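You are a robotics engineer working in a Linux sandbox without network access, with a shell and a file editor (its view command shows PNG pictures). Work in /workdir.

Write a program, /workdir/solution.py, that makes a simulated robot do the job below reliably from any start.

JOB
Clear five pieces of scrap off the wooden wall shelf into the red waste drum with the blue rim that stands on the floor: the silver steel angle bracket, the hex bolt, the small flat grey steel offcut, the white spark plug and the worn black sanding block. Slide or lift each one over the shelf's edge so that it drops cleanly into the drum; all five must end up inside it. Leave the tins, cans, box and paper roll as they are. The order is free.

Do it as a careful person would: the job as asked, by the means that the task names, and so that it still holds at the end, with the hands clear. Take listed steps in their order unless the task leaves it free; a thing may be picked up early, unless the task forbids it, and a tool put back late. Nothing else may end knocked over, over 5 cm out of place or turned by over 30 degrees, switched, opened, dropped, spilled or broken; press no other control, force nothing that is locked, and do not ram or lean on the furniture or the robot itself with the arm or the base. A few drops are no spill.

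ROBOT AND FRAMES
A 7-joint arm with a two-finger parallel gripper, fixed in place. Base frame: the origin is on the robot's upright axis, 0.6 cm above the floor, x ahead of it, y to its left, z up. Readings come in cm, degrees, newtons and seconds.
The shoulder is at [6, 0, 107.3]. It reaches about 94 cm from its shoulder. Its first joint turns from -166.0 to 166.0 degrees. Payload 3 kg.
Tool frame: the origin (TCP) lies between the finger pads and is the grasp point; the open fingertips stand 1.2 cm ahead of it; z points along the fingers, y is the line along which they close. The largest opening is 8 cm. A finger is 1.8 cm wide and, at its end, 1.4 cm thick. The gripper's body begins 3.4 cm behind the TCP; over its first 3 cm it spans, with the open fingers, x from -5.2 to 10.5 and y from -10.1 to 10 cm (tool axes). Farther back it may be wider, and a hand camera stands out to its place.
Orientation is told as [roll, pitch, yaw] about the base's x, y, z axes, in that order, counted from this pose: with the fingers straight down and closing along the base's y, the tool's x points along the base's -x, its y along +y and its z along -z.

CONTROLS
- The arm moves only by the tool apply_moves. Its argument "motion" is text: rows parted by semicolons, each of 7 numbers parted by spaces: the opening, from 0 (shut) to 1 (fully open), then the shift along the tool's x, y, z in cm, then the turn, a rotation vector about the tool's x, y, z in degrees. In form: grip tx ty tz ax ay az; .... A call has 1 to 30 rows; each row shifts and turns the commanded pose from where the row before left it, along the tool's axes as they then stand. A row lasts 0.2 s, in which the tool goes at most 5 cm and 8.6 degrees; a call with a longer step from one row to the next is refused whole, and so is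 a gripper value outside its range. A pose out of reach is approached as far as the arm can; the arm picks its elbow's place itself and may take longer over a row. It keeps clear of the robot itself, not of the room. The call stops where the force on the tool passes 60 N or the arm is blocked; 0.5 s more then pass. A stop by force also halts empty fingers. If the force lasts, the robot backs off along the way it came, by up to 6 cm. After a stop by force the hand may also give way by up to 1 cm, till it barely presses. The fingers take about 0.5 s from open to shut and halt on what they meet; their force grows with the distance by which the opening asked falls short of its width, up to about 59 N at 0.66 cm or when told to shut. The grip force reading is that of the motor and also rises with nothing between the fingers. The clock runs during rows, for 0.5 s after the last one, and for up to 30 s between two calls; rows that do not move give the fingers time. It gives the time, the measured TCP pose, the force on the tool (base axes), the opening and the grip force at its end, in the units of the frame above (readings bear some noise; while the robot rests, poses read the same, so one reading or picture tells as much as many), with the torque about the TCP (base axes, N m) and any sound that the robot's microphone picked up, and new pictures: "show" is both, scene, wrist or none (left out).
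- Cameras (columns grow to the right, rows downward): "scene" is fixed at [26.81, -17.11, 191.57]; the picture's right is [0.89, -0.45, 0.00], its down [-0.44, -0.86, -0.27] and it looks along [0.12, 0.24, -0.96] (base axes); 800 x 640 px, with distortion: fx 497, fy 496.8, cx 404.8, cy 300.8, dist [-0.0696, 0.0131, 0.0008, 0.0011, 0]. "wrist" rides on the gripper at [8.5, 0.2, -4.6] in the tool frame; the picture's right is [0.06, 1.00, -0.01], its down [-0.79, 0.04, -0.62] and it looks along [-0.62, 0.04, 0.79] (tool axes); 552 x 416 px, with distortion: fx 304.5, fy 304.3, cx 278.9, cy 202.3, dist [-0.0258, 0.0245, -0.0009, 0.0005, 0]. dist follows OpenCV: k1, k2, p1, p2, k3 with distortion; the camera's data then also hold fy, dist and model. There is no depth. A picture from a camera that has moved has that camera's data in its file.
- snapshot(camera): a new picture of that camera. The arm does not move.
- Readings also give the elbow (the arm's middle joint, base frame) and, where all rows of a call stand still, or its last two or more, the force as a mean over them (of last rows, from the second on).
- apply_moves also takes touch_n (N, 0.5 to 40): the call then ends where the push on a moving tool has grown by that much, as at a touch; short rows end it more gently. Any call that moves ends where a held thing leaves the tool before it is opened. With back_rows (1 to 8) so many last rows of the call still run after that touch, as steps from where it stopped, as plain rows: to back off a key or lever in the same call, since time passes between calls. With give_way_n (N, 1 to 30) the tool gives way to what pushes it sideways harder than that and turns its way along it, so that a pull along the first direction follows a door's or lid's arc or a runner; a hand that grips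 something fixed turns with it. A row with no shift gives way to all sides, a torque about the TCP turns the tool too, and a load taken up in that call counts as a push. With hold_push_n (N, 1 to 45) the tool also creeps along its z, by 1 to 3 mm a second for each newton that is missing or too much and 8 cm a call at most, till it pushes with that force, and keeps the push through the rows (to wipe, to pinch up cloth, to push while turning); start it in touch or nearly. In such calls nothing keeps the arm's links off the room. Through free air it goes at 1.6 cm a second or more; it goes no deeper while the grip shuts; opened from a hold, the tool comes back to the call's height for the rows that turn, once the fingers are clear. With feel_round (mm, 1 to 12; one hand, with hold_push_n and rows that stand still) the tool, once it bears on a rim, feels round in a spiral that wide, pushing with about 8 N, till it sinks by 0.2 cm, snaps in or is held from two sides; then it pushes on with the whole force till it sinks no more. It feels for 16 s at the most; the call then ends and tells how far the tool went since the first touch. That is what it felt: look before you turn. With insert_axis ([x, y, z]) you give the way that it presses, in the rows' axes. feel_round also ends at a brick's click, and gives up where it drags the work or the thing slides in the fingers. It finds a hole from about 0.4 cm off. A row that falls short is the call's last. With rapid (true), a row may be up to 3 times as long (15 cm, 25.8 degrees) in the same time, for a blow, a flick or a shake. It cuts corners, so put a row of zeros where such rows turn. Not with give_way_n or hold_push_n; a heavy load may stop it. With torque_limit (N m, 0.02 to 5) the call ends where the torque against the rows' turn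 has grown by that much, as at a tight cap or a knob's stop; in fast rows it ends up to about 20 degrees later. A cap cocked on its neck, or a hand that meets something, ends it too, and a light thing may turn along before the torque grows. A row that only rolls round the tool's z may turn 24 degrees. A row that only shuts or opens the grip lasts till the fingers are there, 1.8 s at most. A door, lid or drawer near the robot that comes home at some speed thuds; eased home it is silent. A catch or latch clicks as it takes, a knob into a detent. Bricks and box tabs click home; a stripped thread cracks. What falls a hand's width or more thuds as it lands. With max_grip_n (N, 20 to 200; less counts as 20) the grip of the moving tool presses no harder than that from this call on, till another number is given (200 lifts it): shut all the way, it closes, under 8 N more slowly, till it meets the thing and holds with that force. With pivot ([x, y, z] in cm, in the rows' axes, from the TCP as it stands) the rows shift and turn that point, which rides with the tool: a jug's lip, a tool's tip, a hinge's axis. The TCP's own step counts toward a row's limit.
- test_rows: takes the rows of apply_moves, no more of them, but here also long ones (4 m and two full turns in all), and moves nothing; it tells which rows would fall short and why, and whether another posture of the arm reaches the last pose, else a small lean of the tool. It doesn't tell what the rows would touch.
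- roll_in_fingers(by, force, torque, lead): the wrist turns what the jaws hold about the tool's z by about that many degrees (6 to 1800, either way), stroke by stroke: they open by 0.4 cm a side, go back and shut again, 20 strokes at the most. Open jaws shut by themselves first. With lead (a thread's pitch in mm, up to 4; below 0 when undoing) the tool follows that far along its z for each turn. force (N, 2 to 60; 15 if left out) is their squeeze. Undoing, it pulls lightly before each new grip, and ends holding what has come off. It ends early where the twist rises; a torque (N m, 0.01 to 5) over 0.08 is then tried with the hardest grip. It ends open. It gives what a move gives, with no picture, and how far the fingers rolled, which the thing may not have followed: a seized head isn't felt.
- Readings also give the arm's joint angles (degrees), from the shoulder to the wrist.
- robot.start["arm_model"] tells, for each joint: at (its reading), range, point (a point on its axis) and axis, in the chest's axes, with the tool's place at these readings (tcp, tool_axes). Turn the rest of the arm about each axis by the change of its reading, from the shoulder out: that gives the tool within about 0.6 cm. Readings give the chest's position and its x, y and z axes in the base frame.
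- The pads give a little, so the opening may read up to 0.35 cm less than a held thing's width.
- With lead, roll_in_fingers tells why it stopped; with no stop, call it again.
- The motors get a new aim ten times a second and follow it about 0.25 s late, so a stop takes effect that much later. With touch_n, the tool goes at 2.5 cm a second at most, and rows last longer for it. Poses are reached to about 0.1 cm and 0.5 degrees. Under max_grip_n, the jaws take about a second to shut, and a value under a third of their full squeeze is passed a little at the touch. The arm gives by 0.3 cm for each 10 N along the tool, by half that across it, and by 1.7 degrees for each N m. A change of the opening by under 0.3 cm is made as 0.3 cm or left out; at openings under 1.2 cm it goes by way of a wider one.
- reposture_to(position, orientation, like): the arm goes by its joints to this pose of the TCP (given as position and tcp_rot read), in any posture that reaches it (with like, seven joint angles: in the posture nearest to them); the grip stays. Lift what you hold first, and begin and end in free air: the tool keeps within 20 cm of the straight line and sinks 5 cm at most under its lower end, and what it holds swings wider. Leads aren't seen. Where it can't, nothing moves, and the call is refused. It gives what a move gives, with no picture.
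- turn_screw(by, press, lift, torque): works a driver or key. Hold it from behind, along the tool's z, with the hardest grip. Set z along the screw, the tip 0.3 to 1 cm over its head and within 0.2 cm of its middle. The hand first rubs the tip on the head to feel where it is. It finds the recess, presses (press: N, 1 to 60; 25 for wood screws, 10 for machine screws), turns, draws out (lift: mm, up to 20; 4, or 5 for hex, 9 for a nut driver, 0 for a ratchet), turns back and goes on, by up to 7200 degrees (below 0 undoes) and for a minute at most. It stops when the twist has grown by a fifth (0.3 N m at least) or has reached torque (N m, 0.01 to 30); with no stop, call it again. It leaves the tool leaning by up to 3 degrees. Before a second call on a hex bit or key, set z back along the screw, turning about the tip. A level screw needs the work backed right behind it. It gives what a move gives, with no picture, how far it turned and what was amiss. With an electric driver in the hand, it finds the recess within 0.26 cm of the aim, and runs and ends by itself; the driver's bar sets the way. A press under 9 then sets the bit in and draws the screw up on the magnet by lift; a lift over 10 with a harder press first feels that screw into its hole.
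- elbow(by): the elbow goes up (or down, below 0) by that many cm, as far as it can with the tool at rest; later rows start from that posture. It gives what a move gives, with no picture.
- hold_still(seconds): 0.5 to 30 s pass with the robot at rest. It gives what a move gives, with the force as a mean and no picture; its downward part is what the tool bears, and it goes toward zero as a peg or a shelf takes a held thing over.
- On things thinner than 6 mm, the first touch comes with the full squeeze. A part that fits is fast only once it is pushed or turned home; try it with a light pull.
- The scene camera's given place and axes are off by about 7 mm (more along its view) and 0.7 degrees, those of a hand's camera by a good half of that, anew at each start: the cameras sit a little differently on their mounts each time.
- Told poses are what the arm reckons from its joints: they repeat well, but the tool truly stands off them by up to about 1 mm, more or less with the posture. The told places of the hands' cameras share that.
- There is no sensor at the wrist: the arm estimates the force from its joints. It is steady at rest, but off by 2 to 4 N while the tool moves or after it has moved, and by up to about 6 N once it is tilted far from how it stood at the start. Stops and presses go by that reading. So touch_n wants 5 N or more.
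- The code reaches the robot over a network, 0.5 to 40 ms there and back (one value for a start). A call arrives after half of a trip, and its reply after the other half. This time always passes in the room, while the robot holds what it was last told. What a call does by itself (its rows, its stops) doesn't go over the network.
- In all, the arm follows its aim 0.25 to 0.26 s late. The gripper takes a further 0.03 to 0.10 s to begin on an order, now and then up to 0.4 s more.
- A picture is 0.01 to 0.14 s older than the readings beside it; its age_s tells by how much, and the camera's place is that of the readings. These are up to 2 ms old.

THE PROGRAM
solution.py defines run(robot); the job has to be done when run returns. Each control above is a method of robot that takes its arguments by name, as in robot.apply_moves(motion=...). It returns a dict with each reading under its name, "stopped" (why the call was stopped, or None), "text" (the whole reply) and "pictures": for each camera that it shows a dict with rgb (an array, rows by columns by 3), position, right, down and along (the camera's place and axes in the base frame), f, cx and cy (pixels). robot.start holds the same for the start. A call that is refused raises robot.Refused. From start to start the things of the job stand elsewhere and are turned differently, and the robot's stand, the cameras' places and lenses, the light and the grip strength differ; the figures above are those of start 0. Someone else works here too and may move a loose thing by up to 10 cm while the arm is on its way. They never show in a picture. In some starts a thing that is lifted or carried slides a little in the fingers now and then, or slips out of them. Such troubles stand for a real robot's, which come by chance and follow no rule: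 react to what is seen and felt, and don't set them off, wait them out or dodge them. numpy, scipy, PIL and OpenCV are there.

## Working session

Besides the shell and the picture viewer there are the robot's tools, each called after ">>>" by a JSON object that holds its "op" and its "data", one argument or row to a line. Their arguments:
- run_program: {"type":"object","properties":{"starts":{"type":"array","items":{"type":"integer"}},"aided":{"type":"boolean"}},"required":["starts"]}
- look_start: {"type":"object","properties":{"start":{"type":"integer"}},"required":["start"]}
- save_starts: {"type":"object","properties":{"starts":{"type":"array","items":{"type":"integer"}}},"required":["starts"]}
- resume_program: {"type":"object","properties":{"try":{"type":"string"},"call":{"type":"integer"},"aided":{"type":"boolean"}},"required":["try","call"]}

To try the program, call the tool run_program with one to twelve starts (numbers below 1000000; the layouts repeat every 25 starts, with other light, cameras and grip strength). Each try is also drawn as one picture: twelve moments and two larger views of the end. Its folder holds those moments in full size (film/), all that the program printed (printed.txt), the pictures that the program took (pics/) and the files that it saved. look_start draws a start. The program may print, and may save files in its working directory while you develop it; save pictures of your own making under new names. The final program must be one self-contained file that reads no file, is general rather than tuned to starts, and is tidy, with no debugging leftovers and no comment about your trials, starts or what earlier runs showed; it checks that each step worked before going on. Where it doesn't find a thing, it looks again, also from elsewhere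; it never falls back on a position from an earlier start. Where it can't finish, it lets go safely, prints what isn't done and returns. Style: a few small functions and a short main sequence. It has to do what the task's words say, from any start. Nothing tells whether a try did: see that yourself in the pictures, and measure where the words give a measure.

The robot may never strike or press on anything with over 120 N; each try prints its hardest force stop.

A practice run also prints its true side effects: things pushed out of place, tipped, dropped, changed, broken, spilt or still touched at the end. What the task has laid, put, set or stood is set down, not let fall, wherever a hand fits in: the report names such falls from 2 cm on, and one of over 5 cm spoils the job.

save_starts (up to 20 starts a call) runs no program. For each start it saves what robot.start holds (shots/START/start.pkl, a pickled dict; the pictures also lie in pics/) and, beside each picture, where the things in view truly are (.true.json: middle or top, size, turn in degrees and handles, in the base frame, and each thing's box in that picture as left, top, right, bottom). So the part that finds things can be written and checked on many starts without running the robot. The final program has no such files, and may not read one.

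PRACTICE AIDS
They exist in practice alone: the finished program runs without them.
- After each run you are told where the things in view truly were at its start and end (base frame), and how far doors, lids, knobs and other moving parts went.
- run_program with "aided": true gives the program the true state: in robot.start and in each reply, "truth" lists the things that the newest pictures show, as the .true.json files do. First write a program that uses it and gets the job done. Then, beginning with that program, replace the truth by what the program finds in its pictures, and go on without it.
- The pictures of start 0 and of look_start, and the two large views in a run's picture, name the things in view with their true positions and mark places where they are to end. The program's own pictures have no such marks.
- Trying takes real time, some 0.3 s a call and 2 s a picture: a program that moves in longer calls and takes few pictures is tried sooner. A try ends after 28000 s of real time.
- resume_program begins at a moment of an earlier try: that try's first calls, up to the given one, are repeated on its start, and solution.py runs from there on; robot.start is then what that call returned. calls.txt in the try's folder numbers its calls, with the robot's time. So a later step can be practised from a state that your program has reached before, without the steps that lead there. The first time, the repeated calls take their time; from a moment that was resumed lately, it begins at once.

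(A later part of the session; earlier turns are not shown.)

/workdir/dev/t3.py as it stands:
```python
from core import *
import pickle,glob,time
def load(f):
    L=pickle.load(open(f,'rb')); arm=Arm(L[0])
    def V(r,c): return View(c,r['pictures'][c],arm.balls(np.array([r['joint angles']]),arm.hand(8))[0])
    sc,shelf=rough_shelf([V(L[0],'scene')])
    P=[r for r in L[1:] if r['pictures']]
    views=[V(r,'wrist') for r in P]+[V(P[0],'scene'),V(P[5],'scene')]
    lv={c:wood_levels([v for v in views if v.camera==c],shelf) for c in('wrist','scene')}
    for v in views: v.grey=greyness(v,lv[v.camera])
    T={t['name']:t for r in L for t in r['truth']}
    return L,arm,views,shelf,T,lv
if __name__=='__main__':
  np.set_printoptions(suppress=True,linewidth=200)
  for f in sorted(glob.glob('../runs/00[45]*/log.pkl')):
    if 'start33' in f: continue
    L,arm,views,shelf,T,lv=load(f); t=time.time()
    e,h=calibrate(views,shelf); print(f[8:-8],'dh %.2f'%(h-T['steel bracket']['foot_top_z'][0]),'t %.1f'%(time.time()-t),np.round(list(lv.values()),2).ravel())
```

View /workdir/runs/023_start5/film.png

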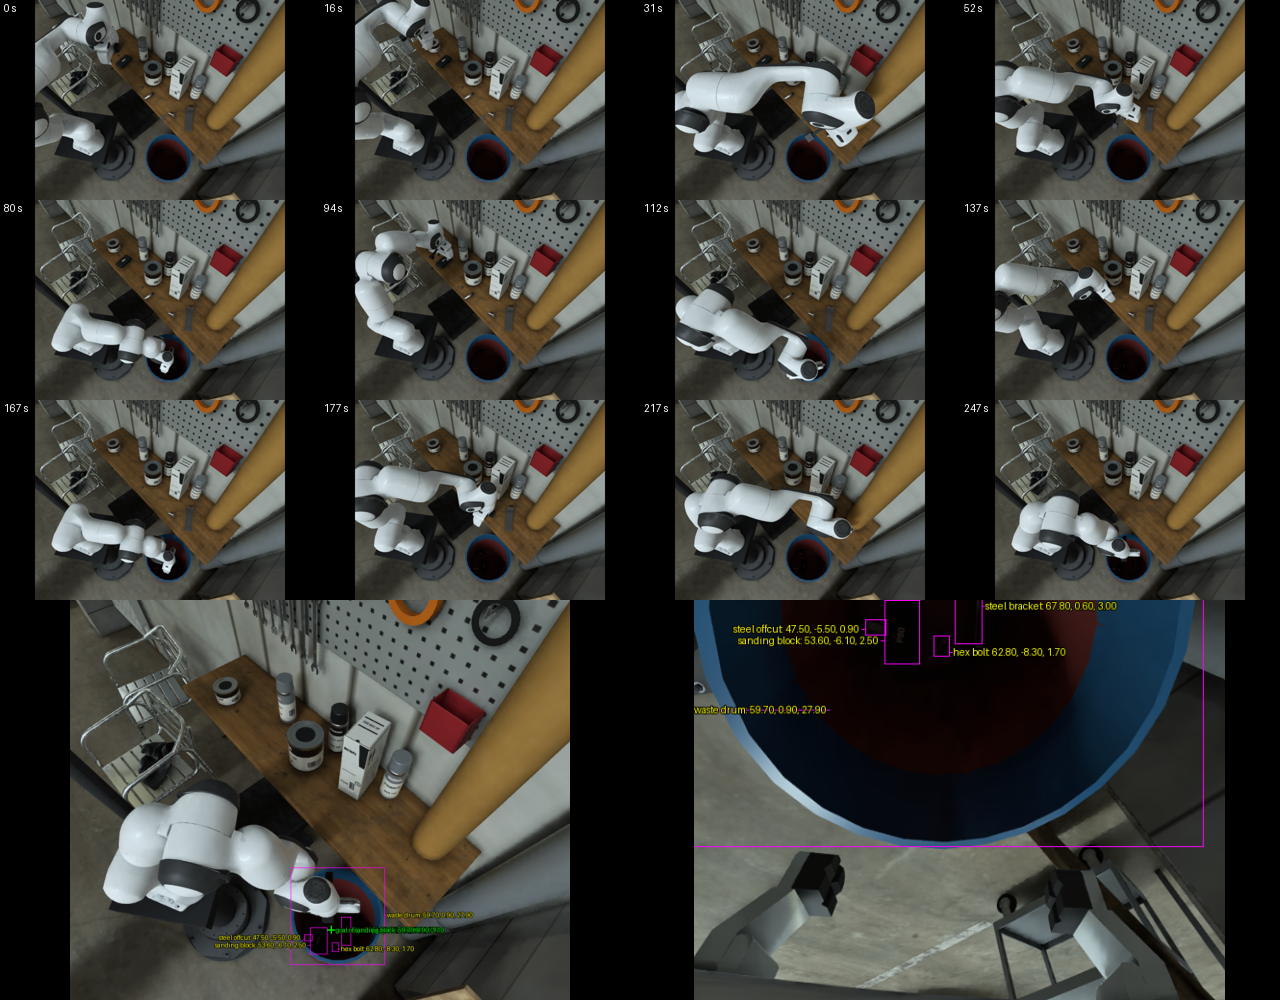

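```bash
cd /workdir/dev; cat u.py t1.py | head -60; ls ../shots | wc -l; cat t5.py | head -40
```

```text
import numpy as np, cv2, pickle, json
from scipy.spatial.transform import Rotation as Rot
R0=np.diag([-1.,1,-1])
def pose(r): return np.array(r['position'],float), Rot.from_euler('xyz',r['tcp_rot'],degrees=True).as_matrix()@R0
def proj(c,P):
    P=np.asarray(P,float); M=np.array([c['right'],c['down'],c['along']])
    q=(P-c['position'])@M.T
    x=q[...,0]/q[...,2]; y=q[...,1]/q[...,2]; k1,k2,p1,p2,k3=c['dist']; r2=x*x+y*y
    s=1+r2*(k1+r2*(k2+r2*k3))
    return np.stack([c['f']*(x*s+2*p1*x*y+p2*(r2+2*x*x))+c['cx'], c['fy']*(y*s+p1*(r2+2*y*y)+2*p2*x*y)+c['cy']],-1)
def rect(c,O,U,V,ur,vr,res,img=None):
    u,v=np.meshgrid(np.arange(ur[0],ur[1],res),np.arange(vr[0],vr[1],res))
    uv=proj(c,O+u[...,None]*U+v[...,None]*V).astype(np.float32)
    return cv2.remap(np.ascontiguousarray(c['rgb'][:,:,::-1]) if img is None else img,uv[...,0],uv[...,1],cv2.INTER_CUBIC)
def start(s): return pickle.load(open(f'/workdir/shots/{s}/start.pkl','rb'))
def truth(s): return json.load(open(f'/workdir/shots/{s}/pics/000_scene.true.json'))['things']
from u import start,truth
from core import *
import time
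R={}
for s in range(100):
    d=start(s); arm=Arm(d); v=View('scene',d['pictures']['scene'],arm.balls(np.array([d['joint angles']]),arm.hand(8))[0])
    sc,p=rough_shelf([v]); R[s]=np.r_[sc,p[3],-local(np.zeros(3),p)[:2]]
for l in range(25):
    a=np.array([R[l+25*k] for k in range(4)]); print(l,a[:,0].min().round(2),np.ptp(a[:,1:],axis=0).round(0),end=' | ')
100
from t3 import *
import sys
NM={'steel bracket':BRACKET,'hex bolt':BOLT,'steel offcut':OFFCUT,'spark plug':PLUG,'sanding block':BLOCK,'seam sealer tin':'big tin','stone chip tin':'small tin','abrasive discs box':BOX,'masking paper roll':ROLL}
def draw(v,room,extra=()):
    im=v.rgb[:,:,::-1].copy()
    for parts,pose in [(SHAPES[n],p) for n,p in room.things.items()]+[(SHELF,room.shelf)]+([([upright(room.drum[3],0)],[*room.drum[:3],0])] if room.drum is not None else [])+list(extra):
        for part in parts: cv2.polylines(im,[cv2.convexHull((v.pixels(placed(part,pose))*16).astype(np.int32))],True,(0,255,0),1,cv2.LINE_AA,4)
    return im
def compare(room,T):
    o=[]
    for n,t in T.items():
        if n.endswith('can'): m=min((k for k in room.things if k.startswith('can')),key=lambda k:np.linalg.norm(room.things[k][:2]-t['centre'][:2]))
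        elif n in NM: m=NM[n]
        else: continue
        if m not in room.things: o.append(m+' MISSING'); continue
        p=room.things[m]
        if np.linalg.norm(p[:2]-t['centre'][:2])>.45: o.append('%s %.1f'%(m.split()[-1][:4],np.linalg.norm(p[:2]-t['centre'][:2]))+('/%.0f'%((p[3]-t['yaw']+90)%180-90) if m in(BOX,BLOCK,BRACKET,OFFCUT) else ''))
    d=T['waste drum']
    return ' '.join(o)+' drum '+str(None if room.drum is None else (room.drum-[*d['centre'][:2],d['foot_top_z'][1],d['size'][1]/2]).round(1))+' n=%d'%len(room.things)
if __name__=='__main__':
  np.set_printoptions(suppress=True,linewidth=200)
  for f in sorted(glob.glob('../runs/00[45]*/log.pkl')):
    if 'start33' in f: continue
    L,arm,views,shelf,T,lv=load(f); t=time.time(); room=Room(views,shelf); t=time.time()-t
    print(f[17:-8],'t%.0f'%t,compare(room,T),'\n    agree',' '.join('%s %.2f'%(n[-4:],a) for n,p in room.things.items() if (a:=room.agreement(views,n,p))<.8))
    pickle.dump((arm,room,views,T),open('room_%s.pkl'%f[17:-8],'wb'))
```

```bash
cd /workdir; for s in 3 5 8; do grep -E "^(STEP|REFRESH|!)" runs/023_start$s/debug.txt | cut -c1-200; grep -E "^WAY.*hazard" runs/023_start$s/debug.txt | cut -c1-200; echo; done
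```

```text
STEP t0.2 take hex bolt cost 0.1 at [-0.5  0.   1.2] z [0. 0.] cam -172 gap 3.0 spare 3.6 
REFRESH t0.1 ['hex bolt d=[ 0.29 -0.59 -0.49] agree 0.64 err [ 0.19 -0.39]']
STEP t0.1 take hex bolt cost 0.1 at [-0.5  0.   1.2] z [0. 0.] cam -172 gap 3.0 spare 4.0 
STEP t0.1 take angle bracket cost 2.9 at [-4.3 -0.   1.4] z [0.06 0.35] cam -100 gap 6.2 spare 3.1 
REFRESH t0.1 ['hex bolt gone', 'angle bracket d=[ 0.14  0.02 -0.18] agree 0.98 err [0.05 0.04]']
STEP t0.1 take angle bracket cost 3.0 at [-4.3 -0.   1.4] z [0.06 0.35] cam -100 gap 6.2 spare 3.0 
STEP t0.1 take steel offcut cost 3.3 at [-0.   0.1  1.4] z [0.12 0.21] cam -121 gap 4.2 spare 0.8 
REFRESH t0.1 ['steel offcut d=[ 0.16 -0.08 -1.42] agree 0.96 err [0.08 0.01]', 'angle bracket gone']
STEP t0.1 take steel offcut cost 3.0 at [-0.   0.1  1.4] z [0.13 0.2 ] cam -122 gap 4.2 spare 0.9 
REFRESH t0.1 ['steel offcut d=[ -6.47   0.19 360.8 ] agree 0.98 err [0.  0.1]']
STEP t0.1 take steel offcut cost 0.3 at [0.1 0.  1.3] z [0.08 0.09] cam -133 gap 3.8 spare 2.8 
STEP t3.9 drag spark plug cost 4.5 at [4.1 3.8 3.1] z [ 0.02 -0.05] cam -123 gap 8.0 spare 2.0 SHIFT [ 6.43 -7.66]
REFRESH t0.1 ['spark plug d=[-0.18 -0.01  0.05] agree 0.82 err [0.05 0.09]', 'big tin d=[0.03 0.66 0.  ] agree 0.84', 'steel offcut gone']
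STEP t3.7 drag spark plug cost 3.9 at [4.5 3.5 2.9] z [-0.01 -0.04] cam -129 gap 8.0 spare 3.0 SHIFT [ 6.43 -7.66]
REFRESH t0.1 ['spark plug d=[-7.32 -6.74 -0.2 ] agree 0.85 err [0.04 0.15]']
STEP t0.1 take spark plug cost 0.0 at [ 1.  -0.   1.2] z [0. 0.] cam -83 gap 3.6 spare 4.8 
REFRESH t0.1 ['spark plug d=[-0.14  0.02 -0.08] agree 0.82 err [-0.11  0.17]']
STEP t0.1 take spark plug cost 0.0 at [ 1.1 -0.   1.2] z [0. 0.] cam -84 gap 3.6 spare 4.8 
STEP t1.7 drag sanding block cost 5.7 at [ 0.5 -1.2  5. ] z [0.21 0.26] cam -96 gap 0.0 spare 1.4 SHIFT [-5.2 -3. ]
REFRESH t0.0 ['sanding block d=[ 0.06 -0.06  0.04] agree 0.99 err [0.08 0.06]', 'spark plug gone']
STEP t1.7 drag sanding block cost 6.5 at [ 0.6 -1.2  5.1] z [0.17 0.38] cam -87 gap 0.0 spare 1.0 SHIFT [-5.2 -3. ]
REFRESH t0.0 ['sanding block d=[-3.    4.56 -7.63] agree 0.99 err [0.08 0.12]']
STEP t0.0 take sanding block cost 0.8 at [-0.3  0.   2. ] z [-0.    0.24] cam -89 gap 8.0 spare 2.3 
REFRESH t0.0 ['sanding block d=[-0.05 -0.06  0.07] agree 0.99 err [0.03 0.06]']
STEP t0.0 take sanding block cost 0.9 at [-0.3  0.   2. ] z [-0.    0.24] cam -89 gap 8.0 spare 2.3 
STEP none t0.0
WAY t0.4 [(97, 6, 4), (97, 6, 5), (114, -19, 2), (116, -34, -17)] spare 2.4 hazard 23 of 57 cm
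WAY t0.4 [(109, 11, 2), (106, 4, 10), (114, -23, 6), (110, -30, -17)] spare 0.6 hazard 23 of 66 cm
WAY t0.4 [(103, 17, 2), (104, 10, 7), (102, 8, 7), (113, -16, -3), (118, -31, -17)] spare 0.6 hazard 23 of 61 cm
WAY t0.4 [(102, 11, 2), (105, 7, 7), (114, -21, -3), (112, -33, -17)] spare 0.6 hazard 21 of 56 cm
WAY t0.4 [(84, 4, 4), (97, 7, 11), (114, -23, -1), (116, -30, -17)] spare 2.1 hazard 26 of 71 cm
WAY t0.5 [(33, 25, 5), (30, 22, 7), (38, 7, 14), (45, 7, 20), (70, 11, 21), (84, 8, 12), (118, -23, 8), (113, -36, -17)] spare 0.1 hazard 48 of 151 cm

STEP t0.3 take steel offcut cost 0.0 at [-0.3  0.   1.2] z [0. 0.] cam -66 gap 3.8 spare 6.0 
REFRESH t0.1 ['steel offcut d=[-0.06  0.14  0.16] agree 0.82 err [-0.04  0.15]']
STEP t0.2 take steel offcut cost 0.0 at [-0.3  0.   1.2] z [0. 0.] cam -66 gap 3.8 spare 6.0 
STEP t0.2 take sanding block cost 0.3 at [0.  0.  1.8] z [0. 0.] cam -76 gap 8.0 spare 4.3 
REFRESH t0.1 ['sanding block d=[-0.18 -0.12  0.4 ] agree 0.98 err [-0.02  0.12]', 'steel offcut gone']
STEP t0.2 take sanding block cost 0.3 at [0.  0.  1.8] z [0. 0.] cam -76 gap 8.0 spare 4.5 
STEP t0.1 take spark plug cost 0.6 at [1.3 0.  1.4] z [0.03 0.36] cam -95 gap 3.6 spare 3.0 
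REFRESH t0.1 ['sanding block gone', 'spark plug d=[ 0.06  0.11 -0.46] agree 0.89 err [0.04 0.2 ]']
STEP t0.1 take spark plug cost 0.7 at [1.3 0.  1.4] z [0.03 0.36] cam -95 gap 3.6 spare 2.8 
STEP t0.1 take hex bolt cost 1.3 at [-0.5  0.   1.2] z [0. 0.] cam -163 gap 3.0 spare 1.3 
REFRESH t0.1 ['spark plug gone', 'hex bolt d=[ 0.71 -0.24 -1.07] agree 0.87 err [ 0.6  -0.19]']
STEP t0.1 take hex bolt cost 1.5 at [-0.5 -0.   1.2] z [0. 0.] cam -164 gap 3.0 spare 1.2 
STEP t0.0 take angle bracket cost 3.2 at [-4.3 -0.   1.4] z [-0.23  0.27] cam 131 gap 6.2 spare 2.5 
REFRESH t0.1 ['hex bolt gone', 'angle bracket d=[ 0.07 -0.38  0.44] agree 1.00 err [ 0.09 -0.29]']
STEP t0.0 take angle bracket cost 3.1 at [-4.3 -0.   1.4] z [-0.24  0.27] cam 131 gap 6.2 spare 2.6 
STEP none t0.0
WAY t0.4 [(96, -1, 2), (105, -5, 7), (113, -12, -4), (111, -12, -17), (113, -10, -19)] spare 0.7 hazard 3 of 42 cm
WAY t0.7 [(40, 9, 5), (52, 9, 14), (77, 7, 21), (100, 7, 9), (117, -10, 5), (117, -18, -5), (116, -12, -19)] spare 0.3 hazard 16 of 120 cm
WAY t0.5 [(77, 3, 4), (84, 7, 5), (103, 0, 8), (116, -10, 7), (113, -13, -16), (113, -10, -19)] spare 1.9 hazard 9 of 72 cm
WAY t0.3 [(97, 6, 4), (110, 1, 6), (115, -14, -5), (118, -17, -10), (114, -13, -19)] spare 1.2 hazard 1 of 51 cm
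WAY t0.3 [(111, 7, 2), (113, 1, 8), (118, -16, 8), (112, -13, -16), (111, -10, -19)] spare 0.6 hazard 0 of 57 cm

STEP t0.2 take steel offcut cost 0.0 at [-0.3 -0.   1.2] z [0. 0.] cam -23 gap 3.8 spare 5.1 
REFRESH t0.1 ['steel offcut d=[-0.07  0.09 -0.29] agree 0.98 err [-0.08  0.11]']
STEP t0.2 take steel offcut cost 0.0 at [-0.3 -0.   1.2] z [0. 0.] cam -23 gap 3.8 spare 5.1 
STEP t0.2 take sanding block cost 0.2 at [0.  0.  1.8] z [0. 0.] cam -155 gap 8.0 spare 4.7 
REFRESH t0.1 ['sanding block d=[-0.01 -0.01 -0.59] agree 0.98 err [ 0.01 -0.03]', 'steel offcut gone']
STEP t0.2 take sanding block cost 0.2 at [0.  0.  1.8] z [0. 0.] cam -156 gap 8.0 spare 4.8 
STEP t0.1 take angle bracket cost 1.5 at [6.8 0.1 4.1] z [0.03 0.47] cam -94 gap 2.2 spare 2.6 
REFRESH t0.1 ['sanding block gone', 'angle bracket d=[-0.    0.24  0.12] agree 0.93 err [0.07 0.13]']
STEP t0.1 take angle bracket cost 1.5 at [6.8 0.1 4.1] z [0.03 0.47] cam -94 gap 2.2 spare 2.6 
STEP t0.1 take spark plug cost 2.1 at [0.8 0.  1.4] z [-0.04  0.36] cam -84 gap 3.6 spare 1.1 
REFRESH t0.1 ['spark plug d=[-0.22 -0.24  0.21] agree 0.86 err [-0.03  0.07]', 'angle bracket gone']
STEP t0.1 take spark plug cost 2.0 at [3.1 0.  1.4] z [-0.04  0.36] cam -84 gap 3.0 spare 2.0 
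STEP t0.9 drag hex bolt cost 2.6 at [-1.7  0.3  2.7] z [0.06 0.16] cam -110 gap 0.0 spare 4.5 SHIFT [-0. -3.]
REFRESH t0.0 ['spark plug gone', 'hex bolt d=[ 0.5  -0.19  3.02] agree 0.58 err [ 0.26 -0.04]']
STEP t0.9 drag hex bolt cost 2.8 at [-1.7  0.2  2.8] z [0.04 0.23] cam -110 gap 0.0 spare 4.7 SHIFT [-0. -3.]
REFRESH t0.1 ['hex bolt d=[ -1.17  -0.69 -14.31] agree 0.59 err [-0.01  0.07]']
STEP t0.0 take hex bolt cost 2.8 at [-0.6  0.   1.5] z [-0.44  0.16] cam 160 gap 3.7 spare 1.8 
REFRESH t0.0 ['hex bolt d=[-0.1  -0.11 -0.39] agree 0.52 err [-0.11 -0.04]']
STEP t0.0 take hex bolt cost 2.7 at [-0.6  0.   1.5] z [-0.44  0.17] cam 159 gap 3.7 spare 2.0 
STEP none t0.0
WAY t0.5 [(93, 2, 2), (102, 6, 8), (117, -7, 4), (119, -15, -9), (120, -11, -19)] spare 0.7 hazard 5 of 57 cm
WAY t0.6 [(39, 6, 5), (47, 11, 18), (76, 11, 22), (81, 5, 9), (116, -7, 7), (116, -11, -1), (115, -15, -12), (117, -10, -19)] spare 1.6 hazard 24 of 127 cm
WAY t0.5 [(129, 11, 7), (126, 0, 12), (128, -14, -4), (122, -14, -18), (118, -9, -19)] spare 1.0 hazard 0 of 52 cm
WAY t0.5 [(78, 5, 4), (118, -6, 15), (121, -11, 12), (124, -16, -19)] spare 1.9 hazard 3 of 86 cm
WAY t0.3 [(98, 6, 4), (122, -2, 12), (125, -11, 1), (123, -13, -13), (119, -11, -19)] spare 2.1 hazard 1 of 63 cm
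```

```bash
cd /workdir; for s in 3 5 8; do grep -B1 -E "^REFRESH.*bolt d" runs/023_start$s/debug.txt | grep "^ c" | cut -c1-8; done; cat > dev/crops.py <<'E'
import sys,cv2,numpy as np
I=[]
for a in sys.argv[1:]:
    d,n=a.split(':'); im=cv2.imread(f'/workdir/runs/{d}/fit_{int(n):03d}.jpg'); cv2.putText(im,a,(5,20),0,.6,(0,255,255),2); I.append(im)
n=min(3,len(I)) if len(I)!=4 else 2
while len(I)%n: I.append(I[0]*0)
cv2.imwrite('/workdir/pics/sheet.png',np.vstack([np.hstack(I[i:i+n]) for i in range(0,len(I),n)]))
E
cd dev; timeout 500 python t1.py
```

```text
 c27 t55
 c85 t17
 c98 t21
 c107 t2
 c110 t2
0 0.88 [1. 3. 1.] | 1 0.65 [1. 4. 1.] | 2 0.7 [1. 4. 3.] | 3 0.84 [0. 8. 1.] | 4 0.81 [2. 3. 2.] | 5 0.71 [1. 3. 2.] | 6 0.61 [1. 2. 3.] | 7 0.71 [1. 3. 3.] | 8 0.82 [0. 3. 1.] | 9 0.78 [1. 4. 2.] | 10 0.89 [1. 2. 2.] | 11 0.63 [1. 3. 1.] | 12 0.62 [ 1. 20.  4.] | 13 0.9 [1. 1. 3.] | 14 0.88 [1. 3. 1.] | 15 0.79 [1. 3. 1.] | 16 0.8 [ 1. 19.  1.] | 17 0.68 [1. 2. 2.] | 18 0.59 [1. 5. 3.] | 19 0.73 [2. 7. 2.] | 20 0.73 [ 2. 23.  2.] | 21 0.71 [1. 2. 1.] | 22 0.59 [2. 3. 3.] | 23 0.64 [1. 3. 1.] | 24 0.61 [ 2. 11.  2.] | 
```

```bash
cd /workdir/dev; python crops.py 023_start3:27 023_start5:85 023_start8:98 023_start8:110
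```

```text
(no output)
```

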